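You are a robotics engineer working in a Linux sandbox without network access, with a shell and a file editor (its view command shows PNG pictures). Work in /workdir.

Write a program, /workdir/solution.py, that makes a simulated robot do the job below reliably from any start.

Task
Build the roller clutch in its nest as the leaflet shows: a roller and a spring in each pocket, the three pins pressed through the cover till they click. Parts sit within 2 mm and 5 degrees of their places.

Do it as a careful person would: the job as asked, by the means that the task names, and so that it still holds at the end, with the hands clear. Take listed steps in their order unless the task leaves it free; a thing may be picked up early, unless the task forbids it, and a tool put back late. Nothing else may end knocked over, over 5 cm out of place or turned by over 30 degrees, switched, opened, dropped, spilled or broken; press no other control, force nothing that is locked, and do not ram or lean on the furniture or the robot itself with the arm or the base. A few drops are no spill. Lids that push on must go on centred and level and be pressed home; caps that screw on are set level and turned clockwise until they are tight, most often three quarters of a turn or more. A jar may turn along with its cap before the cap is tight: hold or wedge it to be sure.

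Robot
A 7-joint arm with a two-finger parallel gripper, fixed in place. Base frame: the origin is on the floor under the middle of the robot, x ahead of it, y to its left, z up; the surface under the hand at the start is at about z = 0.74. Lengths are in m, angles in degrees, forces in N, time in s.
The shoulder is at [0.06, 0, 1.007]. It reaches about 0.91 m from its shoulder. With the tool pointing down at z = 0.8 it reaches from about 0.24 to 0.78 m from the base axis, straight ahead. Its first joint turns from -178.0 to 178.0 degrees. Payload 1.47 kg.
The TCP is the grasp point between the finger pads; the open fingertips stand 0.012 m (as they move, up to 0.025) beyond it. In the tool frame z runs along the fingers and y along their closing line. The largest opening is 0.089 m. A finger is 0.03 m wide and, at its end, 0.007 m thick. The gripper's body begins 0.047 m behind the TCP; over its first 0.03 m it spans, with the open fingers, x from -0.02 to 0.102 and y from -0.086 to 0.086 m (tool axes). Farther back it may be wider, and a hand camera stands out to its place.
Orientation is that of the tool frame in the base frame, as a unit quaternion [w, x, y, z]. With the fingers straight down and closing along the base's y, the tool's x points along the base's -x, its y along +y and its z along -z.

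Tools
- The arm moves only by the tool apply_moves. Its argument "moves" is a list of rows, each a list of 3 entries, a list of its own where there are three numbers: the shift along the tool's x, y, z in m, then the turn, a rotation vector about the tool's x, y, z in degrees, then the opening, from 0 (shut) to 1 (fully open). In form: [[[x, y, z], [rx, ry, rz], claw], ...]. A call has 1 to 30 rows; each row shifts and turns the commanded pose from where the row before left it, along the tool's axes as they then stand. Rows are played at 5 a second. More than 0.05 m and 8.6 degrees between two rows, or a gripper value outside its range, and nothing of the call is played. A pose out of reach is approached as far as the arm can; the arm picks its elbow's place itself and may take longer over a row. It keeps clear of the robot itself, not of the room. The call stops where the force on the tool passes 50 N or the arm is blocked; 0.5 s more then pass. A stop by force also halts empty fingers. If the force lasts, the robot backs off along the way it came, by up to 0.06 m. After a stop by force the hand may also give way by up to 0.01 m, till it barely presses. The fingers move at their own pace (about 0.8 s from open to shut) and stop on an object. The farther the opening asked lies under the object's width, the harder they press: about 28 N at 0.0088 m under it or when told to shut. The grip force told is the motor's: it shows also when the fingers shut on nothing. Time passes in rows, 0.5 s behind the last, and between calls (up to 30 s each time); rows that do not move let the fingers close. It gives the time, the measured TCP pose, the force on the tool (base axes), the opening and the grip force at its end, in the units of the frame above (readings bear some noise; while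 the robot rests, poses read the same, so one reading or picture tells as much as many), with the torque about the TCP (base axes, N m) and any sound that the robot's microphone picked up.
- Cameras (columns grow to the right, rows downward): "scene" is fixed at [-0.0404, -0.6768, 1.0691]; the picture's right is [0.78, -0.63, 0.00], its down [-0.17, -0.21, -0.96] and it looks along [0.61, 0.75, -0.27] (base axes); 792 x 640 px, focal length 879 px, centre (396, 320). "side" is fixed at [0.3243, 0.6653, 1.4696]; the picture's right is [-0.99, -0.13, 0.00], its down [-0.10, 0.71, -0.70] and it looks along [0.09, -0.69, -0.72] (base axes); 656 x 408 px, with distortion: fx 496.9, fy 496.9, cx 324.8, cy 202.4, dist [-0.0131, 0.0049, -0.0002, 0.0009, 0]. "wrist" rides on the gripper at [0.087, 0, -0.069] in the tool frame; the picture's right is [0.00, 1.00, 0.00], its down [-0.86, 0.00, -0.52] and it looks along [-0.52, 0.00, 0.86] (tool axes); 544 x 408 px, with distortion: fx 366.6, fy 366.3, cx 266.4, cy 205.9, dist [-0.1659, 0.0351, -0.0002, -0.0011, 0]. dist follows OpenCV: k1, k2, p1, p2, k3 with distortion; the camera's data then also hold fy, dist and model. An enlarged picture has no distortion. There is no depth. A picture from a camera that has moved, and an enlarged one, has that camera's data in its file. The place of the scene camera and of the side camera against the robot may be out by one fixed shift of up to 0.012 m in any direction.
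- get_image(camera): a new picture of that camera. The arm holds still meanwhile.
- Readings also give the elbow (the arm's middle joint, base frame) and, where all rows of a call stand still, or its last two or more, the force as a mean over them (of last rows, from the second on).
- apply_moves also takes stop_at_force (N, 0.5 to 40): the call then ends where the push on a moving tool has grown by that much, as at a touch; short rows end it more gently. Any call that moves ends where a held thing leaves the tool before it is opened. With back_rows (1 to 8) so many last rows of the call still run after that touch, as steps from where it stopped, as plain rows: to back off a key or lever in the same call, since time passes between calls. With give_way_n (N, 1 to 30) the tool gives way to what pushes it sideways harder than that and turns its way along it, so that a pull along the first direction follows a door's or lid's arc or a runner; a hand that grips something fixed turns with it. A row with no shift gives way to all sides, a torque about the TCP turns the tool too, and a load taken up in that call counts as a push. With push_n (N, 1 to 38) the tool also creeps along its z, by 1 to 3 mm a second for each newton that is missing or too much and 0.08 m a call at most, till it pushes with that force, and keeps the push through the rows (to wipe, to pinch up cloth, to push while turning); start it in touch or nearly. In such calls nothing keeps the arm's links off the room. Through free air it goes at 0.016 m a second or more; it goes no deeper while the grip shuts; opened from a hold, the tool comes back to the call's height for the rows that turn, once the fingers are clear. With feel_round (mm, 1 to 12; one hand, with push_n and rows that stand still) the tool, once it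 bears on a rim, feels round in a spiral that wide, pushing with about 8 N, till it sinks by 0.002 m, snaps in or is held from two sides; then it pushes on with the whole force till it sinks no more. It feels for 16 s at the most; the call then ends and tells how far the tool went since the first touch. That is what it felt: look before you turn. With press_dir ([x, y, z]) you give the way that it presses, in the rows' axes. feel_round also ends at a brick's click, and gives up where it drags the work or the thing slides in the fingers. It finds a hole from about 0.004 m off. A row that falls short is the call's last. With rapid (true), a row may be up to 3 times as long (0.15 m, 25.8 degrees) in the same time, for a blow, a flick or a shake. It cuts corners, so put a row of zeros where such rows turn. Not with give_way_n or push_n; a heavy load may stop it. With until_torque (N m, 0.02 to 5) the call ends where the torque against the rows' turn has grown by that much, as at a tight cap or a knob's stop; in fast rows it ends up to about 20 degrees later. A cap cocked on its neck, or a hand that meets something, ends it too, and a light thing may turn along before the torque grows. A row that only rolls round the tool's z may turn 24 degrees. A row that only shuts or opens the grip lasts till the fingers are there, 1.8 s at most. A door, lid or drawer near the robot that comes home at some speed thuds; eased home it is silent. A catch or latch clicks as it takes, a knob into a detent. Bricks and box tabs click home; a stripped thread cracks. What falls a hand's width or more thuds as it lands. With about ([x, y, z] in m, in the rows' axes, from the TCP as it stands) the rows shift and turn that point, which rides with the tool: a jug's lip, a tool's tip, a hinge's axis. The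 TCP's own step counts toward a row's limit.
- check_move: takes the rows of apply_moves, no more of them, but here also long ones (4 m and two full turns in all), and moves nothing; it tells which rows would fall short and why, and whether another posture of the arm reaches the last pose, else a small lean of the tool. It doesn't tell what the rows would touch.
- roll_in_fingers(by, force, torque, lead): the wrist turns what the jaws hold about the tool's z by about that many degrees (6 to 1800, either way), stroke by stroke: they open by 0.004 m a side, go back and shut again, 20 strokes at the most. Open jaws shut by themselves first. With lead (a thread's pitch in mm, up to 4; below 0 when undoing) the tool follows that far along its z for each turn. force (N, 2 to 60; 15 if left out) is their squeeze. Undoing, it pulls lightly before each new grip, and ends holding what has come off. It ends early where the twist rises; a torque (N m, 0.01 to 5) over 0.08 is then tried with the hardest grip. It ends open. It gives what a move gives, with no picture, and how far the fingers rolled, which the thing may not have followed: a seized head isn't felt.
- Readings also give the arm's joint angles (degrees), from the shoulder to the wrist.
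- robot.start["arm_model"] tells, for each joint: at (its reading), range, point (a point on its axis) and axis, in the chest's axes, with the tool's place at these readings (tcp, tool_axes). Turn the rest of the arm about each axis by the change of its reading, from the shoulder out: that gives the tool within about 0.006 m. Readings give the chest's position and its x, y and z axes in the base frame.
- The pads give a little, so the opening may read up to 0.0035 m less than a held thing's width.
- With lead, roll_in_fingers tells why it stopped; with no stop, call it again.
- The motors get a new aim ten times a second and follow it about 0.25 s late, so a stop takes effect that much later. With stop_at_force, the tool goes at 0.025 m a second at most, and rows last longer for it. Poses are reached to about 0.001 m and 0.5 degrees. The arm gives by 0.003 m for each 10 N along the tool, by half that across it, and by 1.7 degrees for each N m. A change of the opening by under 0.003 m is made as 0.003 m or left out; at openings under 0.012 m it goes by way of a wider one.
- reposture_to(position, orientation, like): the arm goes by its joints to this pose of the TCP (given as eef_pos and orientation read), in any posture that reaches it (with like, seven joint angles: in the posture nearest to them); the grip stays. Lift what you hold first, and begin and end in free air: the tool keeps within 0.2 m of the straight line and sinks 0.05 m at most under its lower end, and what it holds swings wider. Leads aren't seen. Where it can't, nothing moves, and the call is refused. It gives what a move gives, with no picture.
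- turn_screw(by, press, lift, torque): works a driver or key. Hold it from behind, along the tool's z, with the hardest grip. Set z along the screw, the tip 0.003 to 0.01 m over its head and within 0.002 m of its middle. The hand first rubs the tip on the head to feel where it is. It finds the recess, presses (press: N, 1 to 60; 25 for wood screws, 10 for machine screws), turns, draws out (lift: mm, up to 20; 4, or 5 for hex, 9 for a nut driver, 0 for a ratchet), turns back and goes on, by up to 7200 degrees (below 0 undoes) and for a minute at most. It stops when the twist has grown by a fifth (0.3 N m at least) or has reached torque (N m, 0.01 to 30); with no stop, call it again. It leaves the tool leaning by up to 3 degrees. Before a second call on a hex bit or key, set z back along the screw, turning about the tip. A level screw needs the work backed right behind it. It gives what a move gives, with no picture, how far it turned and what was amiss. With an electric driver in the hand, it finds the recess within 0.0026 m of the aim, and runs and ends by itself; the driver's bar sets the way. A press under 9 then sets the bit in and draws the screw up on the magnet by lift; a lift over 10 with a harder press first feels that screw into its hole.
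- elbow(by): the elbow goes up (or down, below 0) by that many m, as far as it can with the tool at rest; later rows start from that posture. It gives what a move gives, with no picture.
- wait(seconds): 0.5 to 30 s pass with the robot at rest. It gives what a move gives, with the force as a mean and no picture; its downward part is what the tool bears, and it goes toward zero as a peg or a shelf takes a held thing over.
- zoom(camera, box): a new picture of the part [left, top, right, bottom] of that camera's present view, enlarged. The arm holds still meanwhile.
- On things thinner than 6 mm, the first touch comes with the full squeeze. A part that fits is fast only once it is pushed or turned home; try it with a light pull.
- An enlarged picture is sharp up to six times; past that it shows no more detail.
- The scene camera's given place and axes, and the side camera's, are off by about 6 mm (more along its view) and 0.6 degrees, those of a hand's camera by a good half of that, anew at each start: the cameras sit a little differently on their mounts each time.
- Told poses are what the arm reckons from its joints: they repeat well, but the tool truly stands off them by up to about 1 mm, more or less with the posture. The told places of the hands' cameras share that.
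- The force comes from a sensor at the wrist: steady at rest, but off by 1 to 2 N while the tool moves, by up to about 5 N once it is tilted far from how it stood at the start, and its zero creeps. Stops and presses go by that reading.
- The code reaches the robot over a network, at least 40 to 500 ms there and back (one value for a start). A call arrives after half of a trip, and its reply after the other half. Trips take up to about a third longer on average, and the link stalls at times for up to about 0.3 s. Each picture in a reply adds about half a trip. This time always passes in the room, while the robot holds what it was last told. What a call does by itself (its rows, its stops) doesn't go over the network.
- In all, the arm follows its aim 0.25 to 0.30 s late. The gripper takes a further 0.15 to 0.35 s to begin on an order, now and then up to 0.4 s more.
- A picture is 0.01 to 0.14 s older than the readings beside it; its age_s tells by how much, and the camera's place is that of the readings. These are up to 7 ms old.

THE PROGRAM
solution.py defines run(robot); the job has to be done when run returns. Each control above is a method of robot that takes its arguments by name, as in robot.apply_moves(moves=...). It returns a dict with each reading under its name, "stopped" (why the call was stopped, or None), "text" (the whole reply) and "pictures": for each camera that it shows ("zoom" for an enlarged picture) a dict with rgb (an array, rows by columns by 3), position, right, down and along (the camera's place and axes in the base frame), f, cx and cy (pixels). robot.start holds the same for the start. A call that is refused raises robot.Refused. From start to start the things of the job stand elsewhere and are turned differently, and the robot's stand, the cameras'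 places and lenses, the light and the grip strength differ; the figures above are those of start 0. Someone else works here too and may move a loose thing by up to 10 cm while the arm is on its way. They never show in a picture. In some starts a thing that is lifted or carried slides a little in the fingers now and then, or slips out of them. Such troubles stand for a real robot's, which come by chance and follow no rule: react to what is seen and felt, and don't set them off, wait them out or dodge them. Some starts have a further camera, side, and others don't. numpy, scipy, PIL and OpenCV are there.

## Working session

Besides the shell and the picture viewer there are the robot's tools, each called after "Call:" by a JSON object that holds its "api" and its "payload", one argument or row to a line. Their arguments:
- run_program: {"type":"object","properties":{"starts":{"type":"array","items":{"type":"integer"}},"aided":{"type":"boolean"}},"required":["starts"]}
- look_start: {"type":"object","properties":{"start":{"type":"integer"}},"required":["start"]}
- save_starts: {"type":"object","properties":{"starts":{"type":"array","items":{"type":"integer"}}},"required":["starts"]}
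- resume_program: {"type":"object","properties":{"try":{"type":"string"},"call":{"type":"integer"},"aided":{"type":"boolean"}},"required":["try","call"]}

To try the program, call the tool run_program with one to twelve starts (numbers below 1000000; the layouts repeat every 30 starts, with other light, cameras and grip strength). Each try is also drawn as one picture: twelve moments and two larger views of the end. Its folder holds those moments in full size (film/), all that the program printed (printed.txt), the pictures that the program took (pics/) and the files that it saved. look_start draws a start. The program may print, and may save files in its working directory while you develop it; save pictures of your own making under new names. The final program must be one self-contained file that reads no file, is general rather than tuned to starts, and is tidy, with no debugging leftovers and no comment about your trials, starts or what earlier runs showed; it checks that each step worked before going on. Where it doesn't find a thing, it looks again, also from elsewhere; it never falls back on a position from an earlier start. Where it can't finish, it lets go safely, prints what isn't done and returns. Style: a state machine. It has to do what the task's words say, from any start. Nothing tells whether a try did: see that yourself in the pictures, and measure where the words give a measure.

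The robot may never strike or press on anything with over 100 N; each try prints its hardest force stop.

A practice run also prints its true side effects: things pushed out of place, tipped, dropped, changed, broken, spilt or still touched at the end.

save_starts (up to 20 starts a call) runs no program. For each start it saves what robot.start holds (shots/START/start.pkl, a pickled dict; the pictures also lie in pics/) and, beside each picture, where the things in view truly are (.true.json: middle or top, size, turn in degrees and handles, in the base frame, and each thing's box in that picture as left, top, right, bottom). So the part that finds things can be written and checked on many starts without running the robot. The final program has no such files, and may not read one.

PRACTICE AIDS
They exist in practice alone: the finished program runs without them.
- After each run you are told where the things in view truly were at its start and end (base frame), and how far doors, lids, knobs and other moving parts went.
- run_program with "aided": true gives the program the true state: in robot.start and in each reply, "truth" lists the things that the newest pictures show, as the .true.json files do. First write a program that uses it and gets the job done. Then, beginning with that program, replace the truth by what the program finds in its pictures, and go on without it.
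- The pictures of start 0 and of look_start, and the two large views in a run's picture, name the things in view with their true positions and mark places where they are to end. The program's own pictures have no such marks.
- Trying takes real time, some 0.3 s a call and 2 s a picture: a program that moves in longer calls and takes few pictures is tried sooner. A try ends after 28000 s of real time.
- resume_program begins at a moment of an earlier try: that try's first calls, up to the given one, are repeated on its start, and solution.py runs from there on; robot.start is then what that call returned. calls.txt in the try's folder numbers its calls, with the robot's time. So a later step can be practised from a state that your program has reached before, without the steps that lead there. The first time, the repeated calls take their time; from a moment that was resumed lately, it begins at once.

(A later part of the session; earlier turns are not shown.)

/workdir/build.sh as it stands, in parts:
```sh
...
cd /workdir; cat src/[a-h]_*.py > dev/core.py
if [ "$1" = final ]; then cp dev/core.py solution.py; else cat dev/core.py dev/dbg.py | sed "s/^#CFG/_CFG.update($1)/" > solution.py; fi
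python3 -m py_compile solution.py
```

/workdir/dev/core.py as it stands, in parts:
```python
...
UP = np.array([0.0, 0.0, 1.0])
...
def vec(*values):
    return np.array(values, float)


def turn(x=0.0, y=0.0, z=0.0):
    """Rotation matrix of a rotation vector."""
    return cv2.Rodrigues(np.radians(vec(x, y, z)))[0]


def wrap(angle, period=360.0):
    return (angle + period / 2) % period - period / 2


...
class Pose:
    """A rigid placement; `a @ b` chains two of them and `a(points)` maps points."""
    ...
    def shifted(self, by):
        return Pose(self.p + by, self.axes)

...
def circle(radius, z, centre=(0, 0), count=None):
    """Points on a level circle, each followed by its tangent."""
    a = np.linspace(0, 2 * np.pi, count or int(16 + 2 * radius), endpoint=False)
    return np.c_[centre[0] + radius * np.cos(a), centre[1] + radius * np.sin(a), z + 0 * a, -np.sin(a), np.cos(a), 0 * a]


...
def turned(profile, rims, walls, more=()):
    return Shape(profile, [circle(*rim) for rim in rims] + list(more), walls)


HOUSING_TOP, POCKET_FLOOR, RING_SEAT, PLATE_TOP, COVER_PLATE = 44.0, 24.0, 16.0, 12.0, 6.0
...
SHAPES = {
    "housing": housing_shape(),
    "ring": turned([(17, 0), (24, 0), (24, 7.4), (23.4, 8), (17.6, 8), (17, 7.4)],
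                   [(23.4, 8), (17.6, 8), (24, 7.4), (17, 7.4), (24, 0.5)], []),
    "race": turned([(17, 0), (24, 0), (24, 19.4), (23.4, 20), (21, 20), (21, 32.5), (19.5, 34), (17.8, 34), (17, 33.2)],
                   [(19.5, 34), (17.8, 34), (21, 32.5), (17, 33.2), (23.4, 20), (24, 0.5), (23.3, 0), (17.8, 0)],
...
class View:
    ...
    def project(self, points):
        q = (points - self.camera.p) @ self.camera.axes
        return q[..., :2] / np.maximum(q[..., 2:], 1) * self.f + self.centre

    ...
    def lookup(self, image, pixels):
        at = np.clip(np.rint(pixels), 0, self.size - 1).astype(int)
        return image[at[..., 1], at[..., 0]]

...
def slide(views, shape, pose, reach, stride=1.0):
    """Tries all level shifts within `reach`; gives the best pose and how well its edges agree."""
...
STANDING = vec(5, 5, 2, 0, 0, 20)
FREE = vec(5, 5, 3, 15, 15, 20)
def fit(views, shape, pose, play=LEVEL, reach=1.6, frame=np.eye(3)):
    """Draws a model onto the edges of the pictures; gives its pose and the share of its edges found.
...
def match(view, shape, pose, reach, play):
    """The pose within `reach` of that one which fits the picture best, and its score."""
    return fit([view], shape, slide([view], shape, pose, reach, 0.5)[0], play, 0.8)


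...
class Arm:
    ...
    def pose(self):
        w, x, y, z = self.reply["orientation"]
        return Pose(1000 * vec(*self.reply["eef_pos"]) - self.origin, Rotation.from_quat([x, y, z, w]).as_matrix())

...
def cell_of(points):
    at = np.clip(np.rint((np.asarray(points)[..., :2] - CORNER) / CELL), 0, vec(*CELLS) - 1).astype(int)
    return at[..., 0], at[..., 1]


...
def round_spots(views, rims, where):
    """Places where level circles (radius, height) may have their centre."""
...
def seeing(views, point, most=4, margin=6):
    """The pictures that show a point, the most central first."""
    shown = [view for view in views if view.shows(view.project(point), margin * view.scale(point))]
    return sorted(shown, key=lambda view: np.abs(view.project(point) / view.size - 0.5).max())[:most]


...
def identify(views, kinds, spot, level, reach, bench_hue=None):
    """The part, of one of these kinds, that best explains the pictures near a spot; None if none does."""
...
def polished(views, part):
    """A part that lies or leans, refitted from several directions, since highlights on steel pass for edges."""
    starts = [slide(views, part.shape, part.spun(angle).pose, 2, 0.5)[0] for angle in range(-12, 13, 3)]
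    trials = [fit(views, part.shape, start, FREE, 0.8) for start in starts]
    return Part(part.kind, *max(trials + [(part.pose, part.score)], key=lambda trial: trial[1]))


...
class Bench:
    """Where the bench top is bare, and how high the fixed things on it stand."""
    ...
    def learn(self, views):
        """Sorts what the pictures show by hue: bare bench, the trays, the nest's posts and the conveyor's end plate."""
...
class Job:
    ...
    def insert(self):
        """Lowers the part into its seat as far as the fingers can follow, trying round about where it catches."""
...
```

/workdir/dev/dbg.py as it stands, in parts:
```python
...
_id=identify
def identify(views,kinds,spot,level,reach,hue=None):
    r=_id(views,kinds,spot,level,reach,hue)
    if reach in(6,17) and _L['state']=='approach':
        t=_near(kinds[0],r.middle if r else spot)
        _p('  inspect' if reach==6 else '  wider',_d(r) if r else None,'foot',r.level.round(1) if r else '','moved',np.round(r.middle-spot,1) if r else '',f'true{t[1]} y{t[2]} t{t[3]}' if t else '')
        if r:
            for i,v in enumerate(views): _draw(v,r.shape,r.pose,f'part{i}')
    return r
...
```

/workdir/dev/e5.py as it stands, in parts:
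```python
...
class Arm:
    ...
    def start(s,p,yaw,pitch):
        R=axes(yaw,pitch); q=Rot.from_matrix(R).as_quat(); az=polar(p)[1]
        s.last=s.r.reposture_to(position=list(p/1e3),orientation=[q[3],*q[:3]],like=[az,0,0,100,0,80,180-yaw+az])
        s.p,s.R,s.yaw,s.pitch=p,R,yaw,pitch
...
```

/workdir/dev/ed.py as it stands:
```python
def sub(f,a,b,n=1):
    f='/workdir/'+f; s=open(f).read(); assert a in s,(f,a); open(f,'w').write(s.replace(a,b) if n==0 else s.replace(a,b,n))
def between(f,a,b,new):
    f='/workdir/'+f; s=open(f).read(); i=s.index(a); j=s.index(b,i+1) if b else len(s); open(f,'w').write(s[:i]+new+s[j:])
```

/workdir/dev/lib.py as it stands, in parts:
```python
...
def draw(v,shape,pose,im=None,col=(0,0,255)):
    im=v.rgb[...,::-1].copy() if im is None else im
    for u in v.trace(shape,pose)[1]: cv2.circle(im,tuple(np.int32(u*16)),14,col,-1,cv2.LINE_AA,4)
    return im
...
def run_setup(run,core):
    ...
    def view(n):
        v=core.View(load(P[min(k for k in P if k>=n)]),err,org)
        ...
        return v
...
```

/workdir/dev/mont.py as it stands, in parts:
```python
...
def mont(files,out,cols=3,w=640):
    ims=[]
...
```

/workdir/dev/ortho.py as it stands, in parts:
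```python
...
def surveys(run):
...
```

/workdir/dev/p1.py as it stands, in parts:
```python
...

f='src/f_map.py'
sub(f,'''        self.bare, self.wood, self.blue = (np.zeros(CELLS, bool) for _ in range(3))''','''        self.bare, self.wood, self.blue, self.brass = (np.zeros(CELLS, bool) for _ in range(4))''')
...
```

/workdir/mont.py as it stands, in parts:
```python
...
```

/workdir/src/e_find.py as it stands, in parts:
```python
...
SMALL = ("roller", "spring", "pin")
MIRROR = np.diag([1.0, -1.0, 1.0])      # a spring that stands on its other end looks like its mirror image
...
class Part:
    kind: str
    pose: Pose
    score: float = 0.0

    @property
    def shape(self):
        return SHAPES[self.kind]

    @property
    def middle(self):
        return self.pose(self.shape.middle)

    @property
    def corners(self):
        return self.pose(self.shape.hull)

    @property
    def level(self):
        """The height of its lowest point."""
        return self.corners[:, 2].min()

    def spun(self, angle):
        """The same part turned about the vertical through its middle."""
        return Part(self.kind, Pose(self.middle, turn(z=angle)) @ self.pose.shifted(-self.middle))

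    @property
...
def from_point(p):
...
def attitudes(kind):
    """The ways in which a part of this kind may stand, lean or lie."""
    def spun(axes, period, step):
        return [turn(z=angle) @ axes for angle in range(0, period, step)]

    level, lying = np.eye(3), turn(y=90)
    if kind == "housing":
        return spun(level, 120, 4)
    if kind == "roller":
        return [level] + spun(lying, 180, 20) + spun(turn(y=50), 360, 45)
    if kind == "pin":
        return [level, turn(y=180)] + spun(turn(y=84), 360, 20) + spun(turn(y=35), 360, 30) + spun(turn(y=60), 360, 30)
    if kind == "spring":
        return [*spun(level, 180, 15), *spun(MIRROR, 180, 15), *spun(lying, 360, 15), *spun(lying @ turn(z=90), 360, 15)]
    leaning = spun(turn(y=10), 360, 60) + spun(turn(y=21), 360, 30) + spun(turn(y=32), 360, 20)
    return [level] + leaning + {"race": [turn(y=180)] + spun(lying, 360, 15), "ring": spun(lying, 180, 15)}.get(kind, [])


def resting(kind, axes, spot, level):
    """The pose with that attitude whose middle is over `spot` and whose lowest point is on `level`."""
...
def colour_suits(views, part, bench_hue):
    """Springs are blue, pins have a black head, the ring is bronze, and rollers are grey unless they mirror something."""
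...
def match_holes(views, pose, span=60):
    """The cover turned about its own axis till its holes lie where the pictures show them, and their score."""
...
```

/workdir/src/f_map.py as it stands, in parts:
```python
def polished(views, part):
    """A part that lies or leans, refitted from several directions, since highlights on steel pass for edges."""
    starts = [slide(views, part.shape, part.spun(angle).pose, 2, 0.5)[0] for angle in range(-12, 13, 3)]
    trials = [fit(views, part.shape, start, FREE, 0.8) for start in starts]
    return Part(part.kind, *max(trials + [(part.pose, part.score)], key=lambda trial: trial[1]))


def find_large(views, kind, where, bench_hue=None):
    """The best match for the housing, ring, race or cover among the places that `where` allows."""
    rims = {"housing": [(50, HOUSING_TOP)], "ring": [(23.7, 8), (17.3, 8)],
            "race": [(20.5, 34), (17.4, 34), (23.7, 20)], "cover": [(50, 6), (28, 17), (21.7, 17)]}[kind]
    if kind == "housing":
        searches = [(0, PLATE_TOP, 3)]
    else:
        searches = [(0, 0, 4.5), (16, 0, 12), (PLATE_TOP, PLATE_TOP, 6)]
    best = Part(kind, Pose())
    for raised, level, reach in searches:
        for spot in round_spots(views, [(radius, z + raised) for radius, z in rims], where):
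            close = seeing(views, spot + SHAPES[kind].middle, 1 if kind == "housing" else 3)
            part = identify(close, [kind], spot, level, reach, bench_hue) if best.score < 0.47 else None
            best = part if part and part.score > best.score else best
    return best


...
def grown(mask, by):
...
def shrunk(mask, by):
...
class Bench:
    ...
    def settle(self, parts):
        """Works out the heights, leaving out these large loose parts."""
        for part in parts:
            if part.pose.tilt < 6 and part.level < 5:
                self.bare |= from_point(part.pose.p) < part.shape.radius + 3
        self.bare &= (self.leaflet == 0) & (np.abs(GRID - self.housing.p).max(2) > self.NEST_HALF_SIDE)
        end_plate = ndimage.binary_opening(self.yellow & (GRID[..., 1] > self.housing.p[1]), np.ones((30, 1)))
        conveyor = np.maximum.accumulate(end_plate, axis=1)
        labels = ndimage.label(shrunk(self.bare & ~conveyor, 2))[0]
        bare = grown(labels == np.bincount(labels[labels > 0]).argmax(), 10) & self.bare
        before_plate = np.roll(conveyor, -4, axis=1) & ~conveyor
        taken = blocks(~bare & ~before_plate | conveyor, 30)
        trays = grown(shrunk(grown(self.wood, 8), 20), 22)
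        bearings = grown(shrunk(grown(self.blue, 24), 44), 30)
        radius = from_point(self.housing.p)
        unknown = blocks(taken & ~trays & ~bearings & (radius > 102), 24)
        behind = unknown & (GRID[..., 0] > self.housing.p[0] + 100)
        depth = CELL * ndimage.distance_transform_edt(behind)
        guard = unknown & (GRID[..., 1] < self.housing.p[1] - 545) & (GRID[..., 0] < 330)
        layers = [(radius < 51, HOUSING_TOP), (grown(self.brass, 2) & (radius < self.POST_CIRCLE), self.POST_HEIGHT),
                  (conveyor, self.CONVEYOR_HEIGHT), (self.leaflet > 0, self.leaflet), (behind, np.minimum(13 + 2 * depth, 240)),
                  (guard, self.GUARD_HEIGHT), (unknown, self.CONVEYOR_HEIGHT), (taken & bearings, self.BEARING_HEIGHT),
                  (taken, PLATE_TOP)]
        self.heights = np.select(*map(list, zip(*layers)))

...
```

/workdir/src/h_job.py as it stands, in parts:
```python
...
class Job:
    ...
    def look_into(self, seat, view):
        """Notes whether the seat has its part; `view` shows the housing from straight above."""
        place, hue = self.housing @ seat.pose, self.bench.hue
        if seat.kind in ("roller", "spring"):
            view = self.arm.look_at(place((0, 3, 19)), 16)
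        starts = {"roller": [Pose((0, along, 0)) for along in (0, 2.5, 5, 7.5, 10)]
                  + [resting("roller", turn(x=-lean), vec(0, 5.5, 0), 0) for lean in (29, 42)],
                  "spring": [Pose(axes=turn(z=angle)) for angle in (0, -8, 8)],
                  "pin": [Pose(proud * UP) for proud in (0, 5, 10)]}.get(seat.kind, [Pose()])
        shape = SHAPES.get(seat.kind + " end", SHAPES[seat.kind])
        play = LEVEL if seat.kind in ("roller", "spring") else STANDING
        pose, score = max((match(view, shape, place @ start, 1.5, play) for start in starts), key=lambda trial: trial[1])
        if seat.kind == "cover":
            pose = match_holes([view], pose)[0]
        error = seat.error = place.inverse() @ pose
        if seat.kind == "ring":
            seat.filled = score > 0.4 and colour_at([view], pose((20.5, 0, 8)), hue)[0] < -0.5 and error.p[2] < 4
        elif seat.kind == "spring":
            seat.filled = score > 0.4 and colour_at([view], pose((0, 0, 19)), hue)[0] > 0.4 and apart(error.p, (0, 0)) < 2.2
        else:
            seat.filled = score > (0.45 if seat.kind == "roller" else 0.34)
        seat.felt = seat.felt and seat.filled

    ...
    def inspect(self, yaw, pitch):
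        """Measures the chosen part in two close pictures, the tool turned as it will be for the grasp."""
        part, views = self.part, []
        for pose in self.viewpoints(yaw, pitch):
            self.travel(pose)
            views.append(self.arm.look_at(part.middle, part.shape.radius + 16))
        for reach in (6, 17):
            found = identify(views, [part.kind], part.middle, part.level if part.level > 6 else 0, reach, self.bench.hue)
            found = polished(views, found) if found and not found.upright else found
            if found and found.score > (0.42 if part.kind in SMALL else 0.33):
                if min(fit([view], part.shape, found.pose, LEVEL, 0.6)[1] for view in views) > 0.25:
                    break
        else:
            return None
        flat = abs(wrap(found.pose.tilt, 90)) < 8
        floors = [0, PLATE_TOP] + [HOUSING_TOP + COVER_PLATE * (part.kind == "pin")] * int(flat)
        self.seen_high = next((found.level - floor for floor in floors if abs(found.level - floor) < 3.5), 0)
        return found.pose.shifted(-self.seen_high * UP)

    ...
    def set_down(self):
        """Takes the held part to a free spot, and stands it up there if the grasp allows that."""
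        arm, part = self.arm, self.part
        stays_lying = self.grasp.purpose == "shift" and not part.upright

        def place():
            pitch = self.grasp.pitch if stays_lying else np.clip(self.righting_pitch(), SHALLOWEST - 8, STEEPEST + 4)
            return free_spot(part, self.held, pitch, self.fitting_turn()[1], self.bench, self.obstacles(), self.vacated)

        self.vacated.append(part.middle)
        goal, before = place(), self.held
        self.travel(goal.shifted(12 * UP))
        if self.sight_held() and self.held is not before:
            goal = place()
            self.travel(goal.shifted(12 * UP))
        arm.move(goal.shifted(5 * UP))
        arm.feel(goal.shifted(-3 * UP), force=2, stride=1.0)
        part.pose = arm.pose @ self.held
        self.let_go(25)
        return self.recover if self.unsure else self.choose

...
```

View /workdir/pics/a.png

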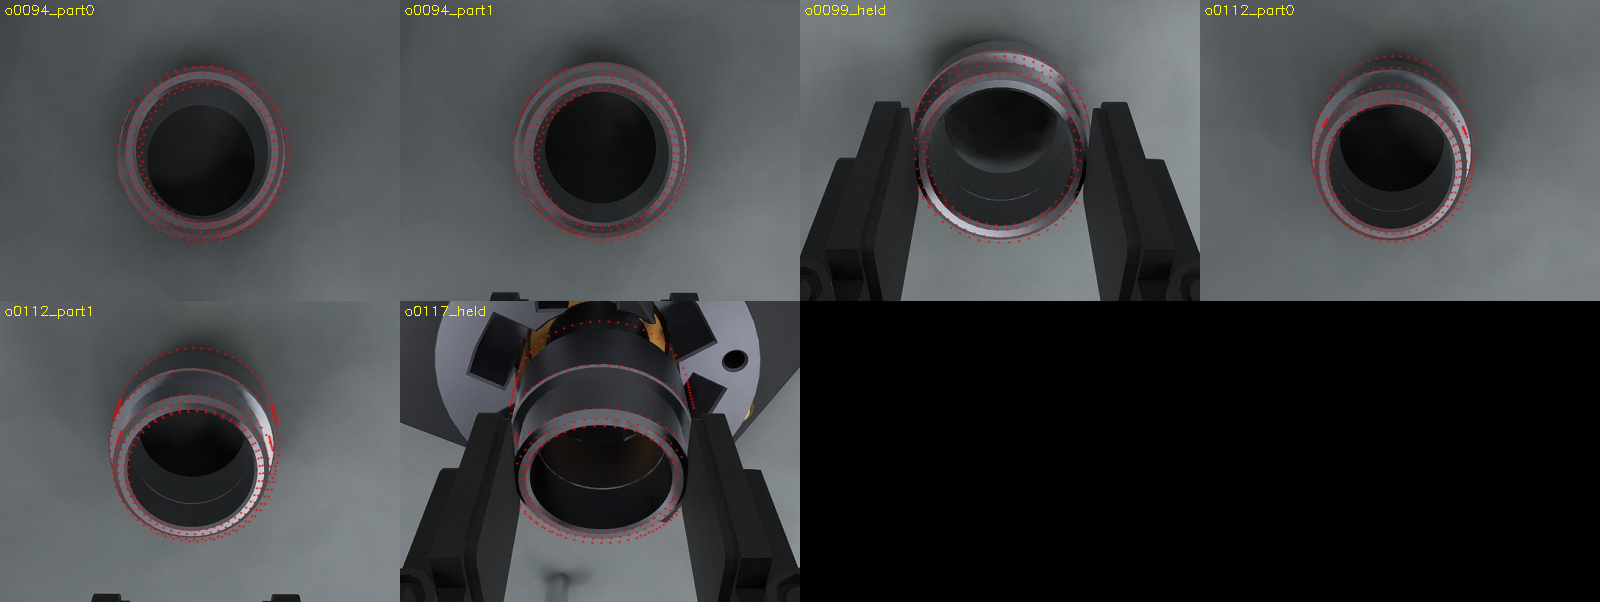

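```bash
cd /workdir && cat > dev/insp.py <<'EOF'
import sys,re,os; sys.path.insert(0,'/workdir/dev')
from lib import *; import core; from core import *
def inspections(kind,pat='02[0-9]_*'):
    """(run, views, spot, true middle, true tilt, hue)"""
    for d in sorted(glob.glob('/workdir/runs/'+pat)):
        run=d.split('/')[-1]
        if not os.path.exists(d+'/log.txt') or not os.path.isdir(d+'/pics'): continue
        try: T,H,view=run_setup(run,core)
        except Exception: continue
        L=T.split('\n'); hue=None
        for i,l in enumerate(L):
            g=re.match(r'  inspect '+kind+r' \[(.*?)\].*moved \[(.*?)\] true\[(.*?)\] y(\S+) t(\S+)',l)
            if not g: continue
            f=lambda s:np.array([float(x) for x in s.split()])
            ns=[int(m[1]) for x in L[max(i-2,0):i] for m in [re.match(r'\s+#(\d+) ',x)] if m]
            if len(ns)<2 or ns[1]!=ns[0]+2: continue
            if hue is None:
                n0=int(re.search(r'survey #(\d+)',T)[1]); hue=np.median(np.float32([view(n0+k).hue[::8,::8] for k in range(2,36,3)]).reshape(-1,2),axis=0)
            yield run,ns[0],[view(n+1) for n in ns],f(g[1])-f(g[2]),f(g[3]),float(g[5]),hue,float(g[4])
EOF
cat > dev/t3.py <<'EOF'
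from insp import *
prof=[(17, 0), (24, 0), (24, 19.4), (23.4, 20), (21, 20), (21, 32.5), (19.5, 34), (17.8, 34), (17, 33.2)]
base=[(19.5, 34), (17.8, 34), (21, 32.5), (17, 33.2), (23.4, 20), (24, 0.5), (23.3, 0), (17.8, 0)]
W=[(24, 1, 19), (21, 21, 32)]
M={'old':base,'+bore':base+[(17,0.7)],'+bore+seam':base+[(17,0.7),(17,20)]}
M={k:turned(prof,v,W) for k,v in M.items()}
for run,n,views,spot,true,tilt,hue,_ in inspections('race'):
    out=[]
    for k,s in M.items():
        SHAPES['race']=s
        lv=0 if true[2]<30 else true[2]-17 if tilt<3 else 30
        p=identify(views,['race'],spot,lv,6,hue); p=polished(views,p) if not p.upright else p
        out.append(f'{np.round(p.middle-true,1)} t{p.pose.tilt:.0f} s{p.score:.2f}'.ljust(32))
    print(run,n,f't{tilt:.0f}'.ljust(4),*out,flush=True)
EOF
cd dev && timeout 560 python3 t3.py
```

```text
023_start1 94 t0   [-1.3  0.5  1. ] t0 s0.76        [-1.3  0.5  0.9] t0 s0.77        [-1.3  0.5  0.9] t0 s0.76       
023_start15 160 t0   [0.3 1.2 0.7] t0 s0.66           [0.3 1.2 0.7] t0 s0.67           [0.3 1.2 0.7] t0 s0.67          
023_start20 94 t0   [-0.1 -0.1  0.7] t0 s0.73        [-0.2 -0.1  0.7] t0 s0.75        [-0.2 -0.1  0.7] t0 s0.74       
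023_start22 94 t0   [0.1 0.3 0.2] t0 s0.66           [0.1 0.3 0.2] t0 s0.68           [0.1 0.3 0.2] t0 s0.67          
023_start23 94 t0   [ 0.3 -0.5  0.6] t0 s0.82        [ 0.2 -0.6  0.6] t0 s0.82        [ 0.2 -0.6  0.6] t0 s0.82       
023_start24 92 t0   [0.3 0.4 0.5] t0 s0.76           [0.3 0.4 0.4] t0 s0.76           [0.3 0.4 0.5] t0 s0.77          
023_start25 104 t0   [ 0.  -1.1  0.5] t0 s0.79        [ 0.  -1.1  0.5] t0 s0.80        [ 0.  -1.1  0.4] t0 s0.80       
023_start26 93 t0   [ 1.   1.9 -0.4] t0 s0.80        [ 1.   1.8 -0.4] t0 s0.80        [ 1.   1.8 -0.4] t0 s0.79       
023_start27 110 t0   [0.9 0.6 0.6] t0 s0.60           [0.9 0.6 0.6] t0 s0.60           [0.9 0.6 0.7] t0 s0.61          
023_start29 159 t0   [-0.6  0.3  0.9] t0 s0.71        [-0.6  0.3  0.9] t0 s0.73        [-0.6  0.3  0.9] t0 s0.72       
024_start1 94 t0   [-1.3  0.6  0.5] t0 s0.75        [-1.3  0.5  0.5] t0 s0.76        [-1.3  0.5  0.5] t0 s0.74       
024_start20 94 t0   [-0.3 -0.1  0.6] t0 s0.71        [-0.3 -0.1  0.6] t0 s0.73        [-0.3 -0.1  0.6] t0 s0.72       
024_start22 161 t0   [0.4 0.2 0.3] t0 s0.74           [0.4 0.2 0.3] t0 s0.76           [0.4 0.2 0.3] t0 s0.75          
024_start23 94 t0   [ 0.2 -0.7  0.7] t0 s0.70        [ 0.2 -0.7  0.7] t0 s0.70        [ 0.2 -0.7  0.6] t0 s0.70       
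024_start24 91 t0   [0.5 0.5 0.6] t0 s0.69           [0.5 0.5 0.6] t0 s0.70           [0.5 0.5 0.6] t0 s0.70          
025_start34 213 t0   [0.3 0.3 0.6] t0 s0.75           [0.3 0.3 0.6] t0 s0.76           [0.3 0.3 0.6] t0 s0.75          
025_start37 174 t0   [ 0.8 -0.4 -1.2] t0 s0.59        [ 0.8 -0.4 -1.2] t0 s0.60        [ 0.8 -0.4 -1.2] t0 s0.60       
025_start40 165 t0   [-0.2  0.7  0.5] t0 s0.55        [-0.3  0.8  0.8] t0 s0.53        [-0.3  1.1  1.4] t0 s0.40       
025_start40 180 t0   [-0.2  0.7  0.6] t0 s0.63        [-0.2  0.7  0.5] t0 s0.64        [-0.2  0.7  0.5] t0 s0.63       
025_start43 164 t0   [2.  0.7 0.1] t0 s0.67           [2.  0.7 0.1] t0 s0.69           [2.  0.7 0.1] t0 s0.69          
025_start43 228 t0   [ 1.4  0.6 -0.1] t0 s0.77        [ 1.4  0.6 -0.1] t0 s0.78        [ 1.4  0.6 -0.2] t0 s0.77       
025_start51 169 t0   [-1.3 -0.4  0. ] t0 s0.36        [-0.5 -0.4  1.2] t0 s0.54        [-0.5 -0.4  1.1] t0 s0.55       
025_start51 309 t90  [-0.7  0.5  0.6] t90 s0.51       [-0.7  0.5  0.6] t90 s0.51       [-0.7  0.5  0.6] t90 s0.49      
025_start51 325 t0   [-0.4 -0.3  1. ] t0 s0.67        [-0.4 -0.3  1. ] t0 s0.68        [-0.4 -0.3  1. ] t0 s0.68       
025_start58 318 t24  [ 0.   0.8 -4.3] t18 s0.35       [ 1.  -1.8 -3.3] t30 s0.28       [ 0.9 -1.8 -3.3] t30 s0.27      
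025_start58 333 t0   [-0.2  0.   0.7] t0 s0.69        [-0.2  0.   0.7] t0 s0.71        [-0.2  0.   0.7] t0 s0.70       
026_start34 149 t0   [0.3 0.5 0.7] t0 s0.75           [0.3 0.5 0.7] t0 s0.75           [0.3 0.5 0.7] t0 s0.74          
026_start34 217 t14  [0.2 0.2 0.3] t14 s0.55          [0.2 0.2 0.4] t14 s0.55          [0.2 0.2 0.3] t14 s0.55         
026_start34 232 t0   [0.6 0.8 0.3] t0 s0.69           [0.6 0.8 0.3] t0 s0.71           [0.6 0.8 0.3] t0 s0.70          
026_start40 203 t0   [-0.4  0.9  0.8] t0 s0.68        [-0.4  0.9  0.8] t0 s0.69        [-0.4  0.9  0.8] t0 s0.62       
026_start40 218 t0   [-0.8  1.1  0.4] t0 s0.75        [-0.8  1.1  0.3] t0 s0.74        [-0.8  1.1  0.3] t0 s0.73       
026_start40 291 t11  [-3.1  2.1 -2.9] t0 s0.31        [0.  1.  0.6] t11 s0.80          [0.  1.  0.6] t11 s0.80         
026_start40 306 t0   [-0.6  0.6  0.6] t0 s0.75        [-0.6  0.6  0.5] t0 s0.74        [-0.6  0.6  0.5] t0 s0.74       
026_start43 164 t0   [ 1.8  0.9 -0.5] t0 s0.53        [ 1.8  0.9 -0.5] t0 s0.53        [ 1.8  0.9 -0.5] t0 s0.54       
026_start43 228 t90  [ 2.3  0.5 -0. ] t87 s0.45       [ 2.3  0.5 -0. ] t87 s0.44       [2.3 0.6 0. ] t87 s0.43         
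026_start43 244 t90  [ 1.3  0.9 -1.5] t90 s0.65       [ 1.3  0.9 -1.5] t90 s0.65       [ 1.3  0.9 -1.5] t90 s0.63      
026_start43 248 t90  [ 1.2  0.7 -1.4] t90 s0.42       [ 1.2  0.7 -1.4] t90 s0.41       [ 1.1  0.9 -1.6] t91 s0.42      
026_start43 252 t90  [ 1.2  0.9 -1.6] t90 s0.63       [ 1.2  0.9 -1.6] t90 s0.62       [ 1.2  0.9 -1.6] t90 s0.61      
026_start43 267 t90  [ 0.8  1.1 -1.2] t90 s0.64       [ 0.8  1.1 -1.2] t90 s0.64       [ 0.8  1.1 -1.2] t90 s0.62      
026_start43 271 t90  [ 0.7  1.2 -1.7] t90 s0.64       [ 0.7  1.2 -1.7] t90 s0.64       [ 0.7  1.2 -1.7] t90 s0.62      
026_start43 275 t90  [ 0.8  1.2 -1. ] t90 s0.53       [ 0.8  1.2 -1. ] t90 s0.52       [ 0.8  1.2 -1. ] t90 s0.51      
026_start43 292 t0   [ 0.6  0.9 -0.5] t0 s0.60        [ 0.6  0.8 -0.5] t0 s0.62        [ 0.6  0.8 -0.5] t0 s0.62       
026_start51 169 t0   [-0.5 -0.2  0.8] t0 s0.69        [-0.5 -0.2  0.8] t0 s0.71        [-0.5 -0.2  0.7] t0 s0.71       
026_start51 369 t90  [-0.6 -0.2  1.5] t89 s0.55       [-0.6 -0.2  1.5] t89 s0.54       [-0.8 -0.2  1.3] t89 s0.51      
026_start51 373 t90  [-0.9 -0.   0.8] t90 s0.63       [-0.9 -0.   0.8] t90 s0.63       [-1.  -0.   0.8] t90 s0.61      
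026_start51 377 t90  [-1.2  0.   0.7] t89 s0.47       [-1.2  0.   0.7] t89 s0.46       [-1.2  0.   0.6] t89 s0.45      
026_start51 394 t0   [-0.9 -0.2  1.2] t0 s0.66        [-0.9 -0.2  1.2] t0 s0.67        [-0.9 -0.2  1.2] t0 s0.67       
027_start54 91 t0   [ 0.2 -0.2  0.1] t0 s0.49        [ 0.3 -0.2  0.1] t0 s0.49        [ 0.3 -0.3  0.1] t0 s0.50       
027_start58 93 t0   [0.6 0.  0.5] t0 s0.69           [0.6 0.  0.6] t0 s0.70           [0.6 0.  0.6] t0 s0.70          
027_start64 94 t0   [0.4 0.5 0.4] t0 s0.75           [0.4 0.5 0.4] t0 s0.76           [0.4 0.5 0.3] t0 s0.76          
027_start67 170 t0   [-0.2 -0.9  0.4] t0 s0.56        [-0.2 -0.9  0.4] t0 s0.57        [-0.2 -0.9  0.4] t0 s0.57       
027_start70 91 t0   [1.  0.2 0.5] t2 s0.66           [ 0.7 -0.1 -0.4] t0 s0.35        [ 1.4  0.1 -1.1] t0 s0.29       
027_start70 109 t0   [ 0.5 -0.8  0.3] t0 s0.73        [ 0.5 -0.8  0.3] t0 s0.74        [ 0.5 -0.8  0.3] t0 s0.74       
027_start70 286 t0   [ 0.2 -0.6  0. ] t0 s0.69        [ 0.2 -0.6  0. ] t0 s0.70        [ 0.2 -0.6  0. ] t0 s0.70       
027_start73 109 t0   [0.8 0.  0. ] t0 s0.71           [ 0.8 -0.   0. ] t0 s0.72        [ 0.8 -0.   0. ] t0 s0.69       
027_start73 184 t0   [ 0.3 -0.6 -0.2] t0 s0.69        [ 0.3 -0.6 -0.2] t0 s0.70        [ 0.3 -0.6 -0.2] t0 s0.69       
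027_start81 169 t0   [ 1.   0.2 -0.6] t0 s0.67        [ 1.   0.2 -0.7] t0 s0.69        [ 1.   0.2 -0.6] t0 s0.68       
027_start88 94 t0   [-0.5 -0.1  1. ] t0 s0.74        [-0.5 -0.1  1. ] t0 s0.75        [-0.5 -0.1  1. ] t0 s0.74       
```

```bash
cd /workdir && python3 - <<'EOF'
import sys; sys.path.insert(0,'dev')
from ed import *
sub('src/b_shapes.py','''[(19.5, 34), (17.8, 34), (21, 32.5), (17, 33.2), (23.4, 20), (24, 0.5), (23.3, 0), (17.8, 0)]''','''[(19.5, 34), (17.8, 34), (21, 32.5), (17, 33.2), (23.4, 20), (24, 0.5), (23.3, 0), (17.8, 0), (17, 0.7)]''')
between('src/f_map.py','def polished','def find_large','''def polished(views, part):
    """The part refitted from other heights and attitudes nearby, since close rims and highlights catch a model wrongly."""
    for _ in range(3):
        starts = [Part(part.kind, part.pose.shifted(rise * UP)) for rise in (0, -1.5, 1.5, -3.5, 3.5, -6)]
        if not part.upright:
            starts += [part.spun(angle) for angle in (-3, 3, -6, 6, -9, 9, -12, 12)]
            starts += [part.spun(0, *lean) for lean in product((-6, 0, 6), repeat=2)]
            starts += [Part(part.kind, resting(part.kind, turn(z=part.pose.yaw), part.middle, part.level))] * int(part.pose.tilt < 15)
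        trials = [Part(part.kind, *fit(views, part.shape, slide(views, part.shape, start.pose, 2.5, 0.5)[0],
                                       STANDING if start.upright else FREE, 0.8)) for start in starts]
        before, part = part, max(trials + [part], key=lambda trial: trial.merit)
        if part.merit < before.merit + 0.03:
            break
    return part


''')
sub('src/e_find.py','''    def spun(self, angle):
        """The same part turned about the vertical through its middle."""
        return Part(self.kind, Pose(self.middle, turn(z=angle)) @ self.pose.shifted(-self.middle))
''','''    @property
    def merit(self):
        """Its score, with an allowance for the likeliest attitude."""
        return self.score + 0.06 * self.upright

    def spun(self, z, x=0.0, y=0.0):
        """The same part turned about its middle."""
        return Part(self.kind, Pose(self.middle, turn(x, y, z)) @ self.pose.shifted(-self.middle))
''')
EOF
./build.sh final; cat > dev/t3.py <<'EOF'
from insp import *
import time
kind=sys.argv[1]; rng=np.random.default_rng(0); bad=n_=0; gain=[]
for run,n,views,spot,true,tilt,hue,yaw in inspections(kind,sys.argv[2]):
    if len(sys.argv)>3 and tilt<5: continue
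    out=[]; flag=0
    for k in range(3 if kind not in SMALL else 1):
        lv=0 if true[2]<{'race':30,'cover':20}.get(kind,14) else 12 if true[2]<30 else true[2]-17 if tilt<3 else {'race':30,'cover':42}.get(kind,44)
        p=identify(views,[kind],spot+rng.normal(size=3),lv+(0,2,4)[k],6,hue)
        if not p: out.append('None'); flag=1; continue
        t=time.time(); q=polished(views,p); t=time.time()-t; n_+=1
        e=q.middle-true; b=np.abs(e).max()>2.4 or abs(wrap(q.pose.tilt-tilt,180))>3 and abs(wrap(q.pose.tilt+tilt,180))>3; bad+=b; flag|=b or q.score-p.score>0.08; gain.append(t)
        out.append(f's{p.score:.2f} t{p.pose.tilt:.0f}->{np.round(e,1)} t{q.pose.tilt:.0f} s{q.score:.2f}{" BAD" if b else ""}'.ljust(45))
    if flag: print(run,n,f't{tilt:.0f}'.ljust(4),*out,flush=True)
print(kind,'bad',bad,'of',n_,'time',np.mean(gain))
EOF
cd dev && (timeout 570 python3 t3.py race '02[5-7]_*' > /tmp/race.txt 2>&1 & timeout 570 python3 t3.py cover '02[5-7]_*' > /tmp/cover.txt 2>&1; wait); cat /tmp/race.txt /tmp/cover.txt
```

```text
025_start37 174 t0   s0.60 t0->[ 0.8 -0.4 -1.2] t0 s0.60           s0.59 t0->[ 0.8 -0.4 -1.3] t0 s0.60           s0.36 t0->[ 0.8 -0.4 -1.2] t0 s0.60          
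025_start58 318 t24  s0.27 t32->[-0.4  0.4  0.2] t24 s0.55         s0.50 t24->[-0.4  0.3  0.2] t24 s0.55         s0.36 t32->[-0.4  0.4  0.2] t24 s0.55        
026_start34 217 t14  s0.32 t11->[0.1 0.2 0.2] t14 s0.54            s0.52 t14->[0.2 0.2 0.4] t14 s0.55            s0.27 t0->[-4.3 -0.7 -2.6] t0 s0.28 BAD      
026_start40 291 t11  s0.36 t10->[0.  1.  0.5] t11 s0.79            s0.79 t11->[0.  1.  0.6] t11 s0.80            s0.41 t11->[0.  1.  0.6] t11 s0.80           
026_start43 164 t0   s0.53 t0->[ 1.9  0.8 -0.3] t0 s0.53           s0.50 t0->[ 1.7  0.8 -0.7] t0 s0.52           s0.39 t0->[ 1.9  0.8 -0.2] t0 s0.52          
026_start43 228 t90  s0.41 t87->[ 2.4  0.5 -0.1] t87 s0.44 BAD     s0.45 t88->[ 1.7  0.7 -0.1] t88 s0.45         s0.43 t87->[2.4 0.6 0. ] t87 s0.45 BAD       
026_start43 244 t90  s0.40 t90->[ 1.3  0.9 -1.4] t90 s0.65         s0.32 t90->[ 1.3  0.9 -1.4] t90 s0.65         s0.27 t91->[ 1.3  0.9 -1.4] t90 s0.65        
026_start43 248 t90  s0.40 t90->[ 1.2  0.7 -1.5] t90 s0.41         s0.41 t90->[ 1.1  0.9 -1.7] t91 s0.42         s0.39 t90->[ 1.9  0.1 -0.4] t87 s0.42 BAD    
026_start43 252 t90  s0.29 t90->[ 1.2  0.9 -1.6] t90 s0.63         s0.29 t91->[ 1.2  0.9 -1.6] t90 s0.63         s0.28 t91->[ 1.2  0.9 -1.5] t90 s0.62        
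026_start43 292 t0   s0.62 t0->[ 0.6  0.8 -0.5] t0 s0.62           s0.61 t0->[ 0.6  0.9 -0.4] t0 s0.62           s0.52 t0->[ 0.6  0.8 -0.5] t0 s0.62          
026_start51 394 t0   s0.30 t19->[ 0.  -0.1  7.6] t18 s0.35 BAD     s0.67 t0->[-0.8 -0.2  1.3] t0 s0.67           s0.58 t0->[-0.8 -0.2  1.3] t0 s0.67          
027_start54 91 t0   s0.57 t0->[ 0.7  0.  -0. ] t0 s0.57           s0.50 t0->[0.7 0.  0. ] t0 s0.57              s0.42 t0->[0.7 0.  0. ] t0 s0.57             
027_start58 93 t0   s0.70 t0->[0.6 0.  0.6] t0 s0.70              s0.70 t0->[ 0.6 -0.   0.6] t0 s0.70           s0.43 t0->[ 0.6 -0.   0.6] t0 s0.70          
027_start70 91 t0   s0.70 t0->[ 0.9 -0.3  0.4] t0 s0.70           s0.70 t0->[ 0.9 -0.3  0.4] t0 s0.70           s0.50 t0->[ 0.9 -0.3  0.4] t0 s0.70          
027_start70 109 t0   s0.74 t0->[ 0.5 -0.8  0.3] t0 s0.74           s0.74 t0->[ 0.5 -0.8  0.4] t0 s0.74           s0.62 t0->[ 0.5 -0.8  0.3] t0 s0.74          
027_start70 286 t0   s0.70 t0->[ 0.2 -0.6  0. ] t0 s0.70           s0.70 t0->[ 0.2 -0.6  0.1] t0 s0.70           s0.60 t0->[ 0.2 -0.6  0.1] t0 s0.70          
027_start81 169 t0   s0.68 t0->[ 0.9  0.2 -0.7] t0 s0.69           s0.69 t0->[ 0.9  0.2 -0.7] t0 s0.69           s0.44 t0->[ 1.   0.2 -0.7] t0 s0.69          
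race bad 5 of 129 time 0.40052047441172045
025_start37 243 t0   s0.58 t0->[ 1.1 -0.8 -1.5] t0 s0.58           s0.58 t0->[ 1.1 -0.8 -1.5] t0 s0.58           s0.47 t0->[ 1.1 -0.8 -1.5] t0 s0.58          
026_start34 396 t28  s0.12 t0->[-2.8  0.6 12.2] t0 s0.16 BAD       s0.11 t0->[ 5.4 -3.2 15.9] t0 s0.12 BAD       s0.11 t0->[-2.4 -3.6 20.3] t0 s0.13 BAD      
cover bad 3 of 72 time 0.17132476965586343
```

```bash
cd /workdir && grep -n "seat spring\(10\|13\)\|^nudge" runs/027_start73/log.txt | cut -c1-150; grep -n -B6 "seat spring13" runs/027_start73/log.txt | grep "#" | cut -c1-30 | tail -12
```

```text
624:  seat spring10 0 d[ 0.7 -0.6  0. ] y5.9 s0.23
630:  seat spring13 0 d[1.5 1.1 0. ] y6.4 s0.37
731:  seat spring10 1 d[-0.4 -0.2  0. ] y-2.4 s0.73 true[ 0.5 -0.1 -0.5] y-2 t0
755:  seat spring10 1 d[-0.5 -0.4  0. ] y-2.3 s0.72 true[ 0.2 -0.4 -0.5] y-2 t0
761:  seat spring13 0 d[-1.   1.1  0. ] y5.9 s0.31
938:  seat spring10 1 d[-0.4 -0.3  0. ] y-2.4 s0.73 true[ 0.4 -0.2 -0.5] y-2 t0
944:  seat spring13 1 d[-0.   0.1  0. ] y11.5 s0.57 true[-0.4  0.6 -0.5] y0 t180
946:nudge #1063 spring13
961:  seat spring10 1 d[-0.4 -0.3  0. ] y-2.4 s0.73 true[ 0.5  0.1 -0.5] y-2 t0
967:  seat spring13 1 d[-0.2  0.5  0. ] y12.0 s0.56 true[-0.6  0.3 -0.5] y0 t180
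969:nudge #1084 spring13
984:  seat spring10 1 d[-0.4 -0.3  0. ] y-2.6 s0.72 true[ 0.5 -0.1 -0.5] y-2 t0
990:  seat spring13 1 d[-0.2  0.5  0. ] y11.7 s0.57 true[-0.5  0.5 -0.5] y0 t180
992:nudge #1105 spring10
1003:  seat spring10 1 d[0.1 0.4 0. ] y0.3 s0.73 true[ 1.   0.6 -0.5] y0 t0
1005:nudge #1116 spring13
1020:  seat spring10 1 d[0.1 0.5 0. ] y0.4 s0.73 true[ 1.1  0.8 -0.5] y0 t0
1026:  seat spring13 1 d[-0.5  0.3  0. ] y11.3 s0.57 true[-0.7  0.4 -0.5] y-1 t180
1028:nudge #1137 spring13
1043:  seat spring10 1 d[0.1 0.4 0. ] y0.4 s0.73 true[ 0.9  0.5 -0.5] y0 t0
1049:  seat spring13 1 d[-0.3  0.5  0. ] y11.6 s0.57 true[-0.5  0.7 -0.5] y0 t180
```

```bash
cd /workdir && python3 - <<'EOF'
import sys; sys.path.insert(0,'dev')
from ed import *
s=open('src/f_map.py').read(); i=s.index('def find_large('); pol=s[:i]; open('src/f_map.py','w').write(s[i:])
between('src/e_find.py','def identify',None,pol+'''def identify(views, kinds, spot, level, reach, bench_hue=None, closely=False):
    """The part, of one of these kinds, that best explains the pictures near a spot; None if none does."""
    trials = []
    for kind in kinds if views else ():
        stride = 1.5 if reach > 7 or kind not in SMALL else 1.0
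        slid = [slide(views, SHAPES[kind], resting(kind, axes, spot, level), reach, stride) for axes in attitudes(kind)]
        ranked = sorted(slid, key=lambda trial: -trial[1] - 0.05 * (trial[0].tilt == 0))[:5 if kind == "spring" else 3]
        for pose, _ in ranked + [slid[0]] * (kind not in SMALL and slid[0] not in ranked):
            part = Part(kind, pose)
            play = STANDING if part.upright else FREE
            if kind == "cover":
                pose = match_holes(views, fit(views, part.shape, pose, play * (1, 1, 2, 1, 1, 0), 2.5)[0])[0]
            if kind == "housing" or colour_suits(views, part, bench_hue):
                part.pose, part.score = fit(views, part.shape, pose, play)
                trials.append(polished(views, part) if closely else part)
    return max(trials, key=lambda part: part.merit, default=None)


''')
sub('src/h_job.py','''            found = identify(views, [part.kind], part.middle, part.level if part.level > 6 else 0, reach, self.bench.hue)
            found = polished(views, found) if found and not found.upright else found
''','''            found = identify(views, [part.kind], part.middle, part.level * (part.level > 6), reach, self.bench.hue, True)
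''')
sub('src/h_job.py','''"spring": [Pose(axes=turn(z=angle)) for angle in (0, -8, 8)],''','''"spring": [Pose(axes=turn(z=angle) @ end) for angle, end in product((0, -8, 8), (np.eye(3), MIRROR))],''')
sub('src/h_job.py','''        part.pose = arm.pose @ self.held
''','''        part.pose = arm.pose @ self.held
        part.pose.p[2] -= part.level
''')
sub('src/f_map.py','''        bearings = grown(shrunk(grown(self.blue, 24), 44), 30)
        radius = from_point(self.housing.p)
''','''        radius = from_point(self.housing.p)
        bearings = grown(shrunk(grown(self.blue & (radius > 110), 24), 44), 30)
''')
sub('src/e_find.py','''        return [level, turn(y=180)] + spun(turn(y=84), 360, 20) + spun(turn(y=35), 360, 30) + spun(turn(y=60), 360, 30)
''','''        leaning = [axes for tilt in (35, 60, 115, 140) for axes in spun(turn(y=tilt), 360, 30)]
        return [level, turn(y=180)] + spun(turn(y=84), 360, 20) + leaning
''')
sub('dev/dbg.py','''def identify(views,kinds,spot,level,reach,hue=None):
    r=_id(views,kinds,spot,level,reach,hue)
    if reach in(6,17) and _L['state']=='approach':''','''def identify(views,kinds,spot,level,reach,hue=None,closely=False):
    r=_id(views,kinds,spot,level,reach,hue,closely)
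    if closely:''')
sub('dev/t3.py','''t=time.time(); q=polished(views,p)''','''t=time.time(); q=identify(views,[kind],sp,lv+(0,2,4)[k],6,hue,True)''')
sub('dev/t3.py','''        p=identify(views,[kind],spot+rng.normal(size=3),''','''        sp=spot+rng.normal(size=3); p=identify(views,[kind],sp,''')
sub('dev/t3.py','''flag|=b or q.score-p.score>0.08''','''flag|=b or (q.score-p.score>0.08 and kind in SMALL)''')
EOF
./build.sh final; cd dev; (timeout 570 python3 t3.py race '02[5-7]_*' > /tmp/race.txt 2>&1 & timeout 570 python3 t3.py spring '027_*' > /tmp/cover.txt 2>&1; wait); cat /tmp/race.txt /tmp/cover.txt
```

```text
026_start43 228 t90  s0.41 t87->[ 2.4  0.5 -0.1] t87 s0.44 BAD     s0.45 t88->[ 1.7  0.7 -0.1] t88 s0.45         s0.43 t87->[2.4 0.6 0. ] t87 s0.45 BAD       
026_start43 248 t90  s0.40 t90->[2.1 0.2 0.1] t87 s0.42 BAD        s0.41 t90->[2.1 0.2 0.1] t87 s0.42 BAD        s0.39 t90->[2.1 0.2 0.1] t87 s0.42 BAD       
race bad 5 of 129 time 2.2182894547780356
027_start81 434 t0   s0.72 t0->[-0.3 -0.1 -2.5] t0 s0.72 BAD      
027_start81 690 t90  s0.76 t93->[0.1 1.  0.4] t90 s0.85           
spring bad 1 of 99 time 0.7931986697996506
```

```bash
cd /workdir && python3 - <<'EOF'
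import sys; sys.path.insert(0,'dev')
from ed import *
between('src/f_map.py','''    found = [part for part in found if part and part.score > 0.2 and bench''','''def find_small_parts''','''    found = [part for part in found if part and part.score > 0.2]
    for part in found:
        body = part.pose(np.array(list(product((-4, 0, 4), (-4, 0, 4), (1, 6, 12, 18)))))
        part.score *= min(np.mean([view.lookup(view.hidden, view.project(body)) == 0 for view in close]) + 0.1, 1)
        under, cramped = (bench.heights[cell_of(part.middle + circle(radius, 0)[:, :3])].max() for radius in (0, 13))
        part.score -= 0.15 * (under > PLATE_TOP)
        if part.kind != "spring":
            part.score += 0.08 - (cramped > 0) * (0.08 + 0.1 * (not part.upright) + 0.1 * (under > 0))
    return max(found, key=lambda part: part.score, default=None)


''')
EOF
./build.sh final; cd dev; (timeout 570 python3 e7.py 027_start58:8 027_start70:8 027_start67 027_start81 027_start54 > /tmp/a.txt 2>&1 & timeout 570 python3 e7.py 027_start54:3 027_start54:5 027_start64 027_start73 027_start88 027_start70 > /tmp/b.txt 2>&1; wait); cat /tmp/a.txt /tmp/b.txt
```

```text
027_start58:8 13+15s true: 
   other: pi(676,223,11)t119:34 sp(729,469,6)t94:24
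027_start70:8 9+23s true: co54 pi74 
   other: pi(455,-76,12)t0:81 sp(508,252,18)t90:77 pi(650,-125,12)t0:73 sp(504,308,16)t88:70 sp(668,624,7)t92:23
027_start67 37+26s true: co43 ri44 sp52 sp49 sp46 ro44 sp44 ro41 ro40 ro39 ro39 ro37 sp37 pi36 
   other: ra(642,413,27)t89:50 pi(656,-370,13)t0:60 pi(500,-258,14)t0:46 sp(639,230,16)t92:43 ro(457,-200,10)t54:30 pi(455,-213,13)t153:43
   missed ('spring', array([640., 233.,   9.])) ('race', array([ 453., -193.,   17.]))
027_start81 7+27s true: co62 ra61 ri67 sp72 sp68 sp66 sp64 sp64 sp60 ro52 ro52 ro50 ro49 ro48 ro45 pi41 
   other: pi(745,134,12)t0:57 pi(682,102,12)t0:56 ro(653,602,6)t74:32
   missed
027_start54 6+24s true: co66 ra63 ri61 sp76 sp69 sp67 pi65 sp65 sp62 ro61 ro60 sp59 ro55 ro52 ro52 ro49 
   other: pi(631,-456,13)t0:69 pi(818,-425,11)t0:53
   missed
027_start54:3 9+17s true: co65 sp72 pi67 
   other: pi(631,-456,13)t0:63 pi(818,-425,11)t0:61 sp(626,117,11)t0:55
027_start54:5 9+16s true: co66 pi66 
   other: pi(631,-456,13)t0:68 pi(818,-425,12)t0:62 sp(626,117,11)t0:56 ro(625,-126,22)t55:26
027_start64 6+22s true: co53 ra53 ri60 sp63 sp58 ro57 pi56 sp54 ro53 sp53 sp52 sp52 ro51 ro49 ro47 ro44 
   other: pi(327,-82,14)t0:66 pi(716,102,14)t0:48 ro(651,589,5)t74:33 ro(651,616,6)t75:29
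   missed
027_start73 6+21s true: co62 ra63 ri65 sp73 sp70 sp69 sp66 sp64 sp62 ro61 pi56 ro52 ro50 ro41 ro41 ro40 
   other: pi(428,-171,11)t0:68 pi(449,229,12)t0:64
   missed
027_start88 6+24s true: co47 ra69 ri53 sp64 sp61 sp59 sp51 pi50 ro49 sp49 ro46 ro46 sp43 ro43 ro42 ro38 
   other: pi(408,-82,15)t0:60 pi(660,-59,14)t0:50 ro(703,559,6)t73:29 sp(709,487,7)t92:27
   missed
027_start70 6+22s true: co58 ra62 ri65 sp77 sp71 sp70 sp65 pi64 ro63 sp63 ro62 ro55 ro55 ro53 sp51 ro50 
   other: pi(456,-76,12)t0:77 pi(650,-125,12)t0:74
   missed
```

```bash
cd /workdir && cat > dev/t4.py <<'EOF'
import sys,time; sys.path.insert(0,'/workdir/dev')
from ortho import *
run=sys.argv[1]; T,H,view,S=surveys(run); V=[view(n) for n in S[0]]; b=Bench(H,V); b.learn(V)
ims=[]
for spot in (vec(453,-193,0),vec(642,413,0)):
    close=seeing(V,spot+17*UP,3); print(len(close))
    for lv in (0,):
        p=identify(close,['race'],spot,lv,4.5,b.hue); q=polished(close,p)
        print(p.middle,p.pose.tilt,p.score,q.middle,q.pose.tilt,q.score)
    for v in close:
        im=draw(v,q.shape,q.pose); u=np.int32(v.project(q.middle)); im=cv2.copyMakeBorder(im,70,70,70,70,0)[u[1]:u[1]+140,u[0]:u[0]+140]; ims.append(cv2.resize(im,(420,420),interpolation=cv2.INTER_CUBIC))
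where=grown(shrunk(b.bare | b.wood, 8), 46) & b.zone
print(round_spots(V,[(20.5, 34), (17.4, 34), (23.7, 20)],where))
from mont import mont
mont(ims,'/workdir/pics/a.png',3,420)
EOF
python3 dev/t4.py 027_start67
```

```text
3
[ 451.83 -192.89   16.67] 0.0 0.41341388429194115 [ 452.28 -192.53   15.58] 0.0 0.4228406939328634
1
[641.87 412.52  26.67] 88.49251422528886 0.49634466461663274 [641.97 414.71  30.44] 88.65633347557765 0.5213731207372057
[array([ 454., -194.,    0.]), array([692., 126.,   0.]), array([ 644., -158.,    0.]), array([690., 108.,   0.]), array([560., 380.,   0.]), array([562., 406.,   0.])]
```

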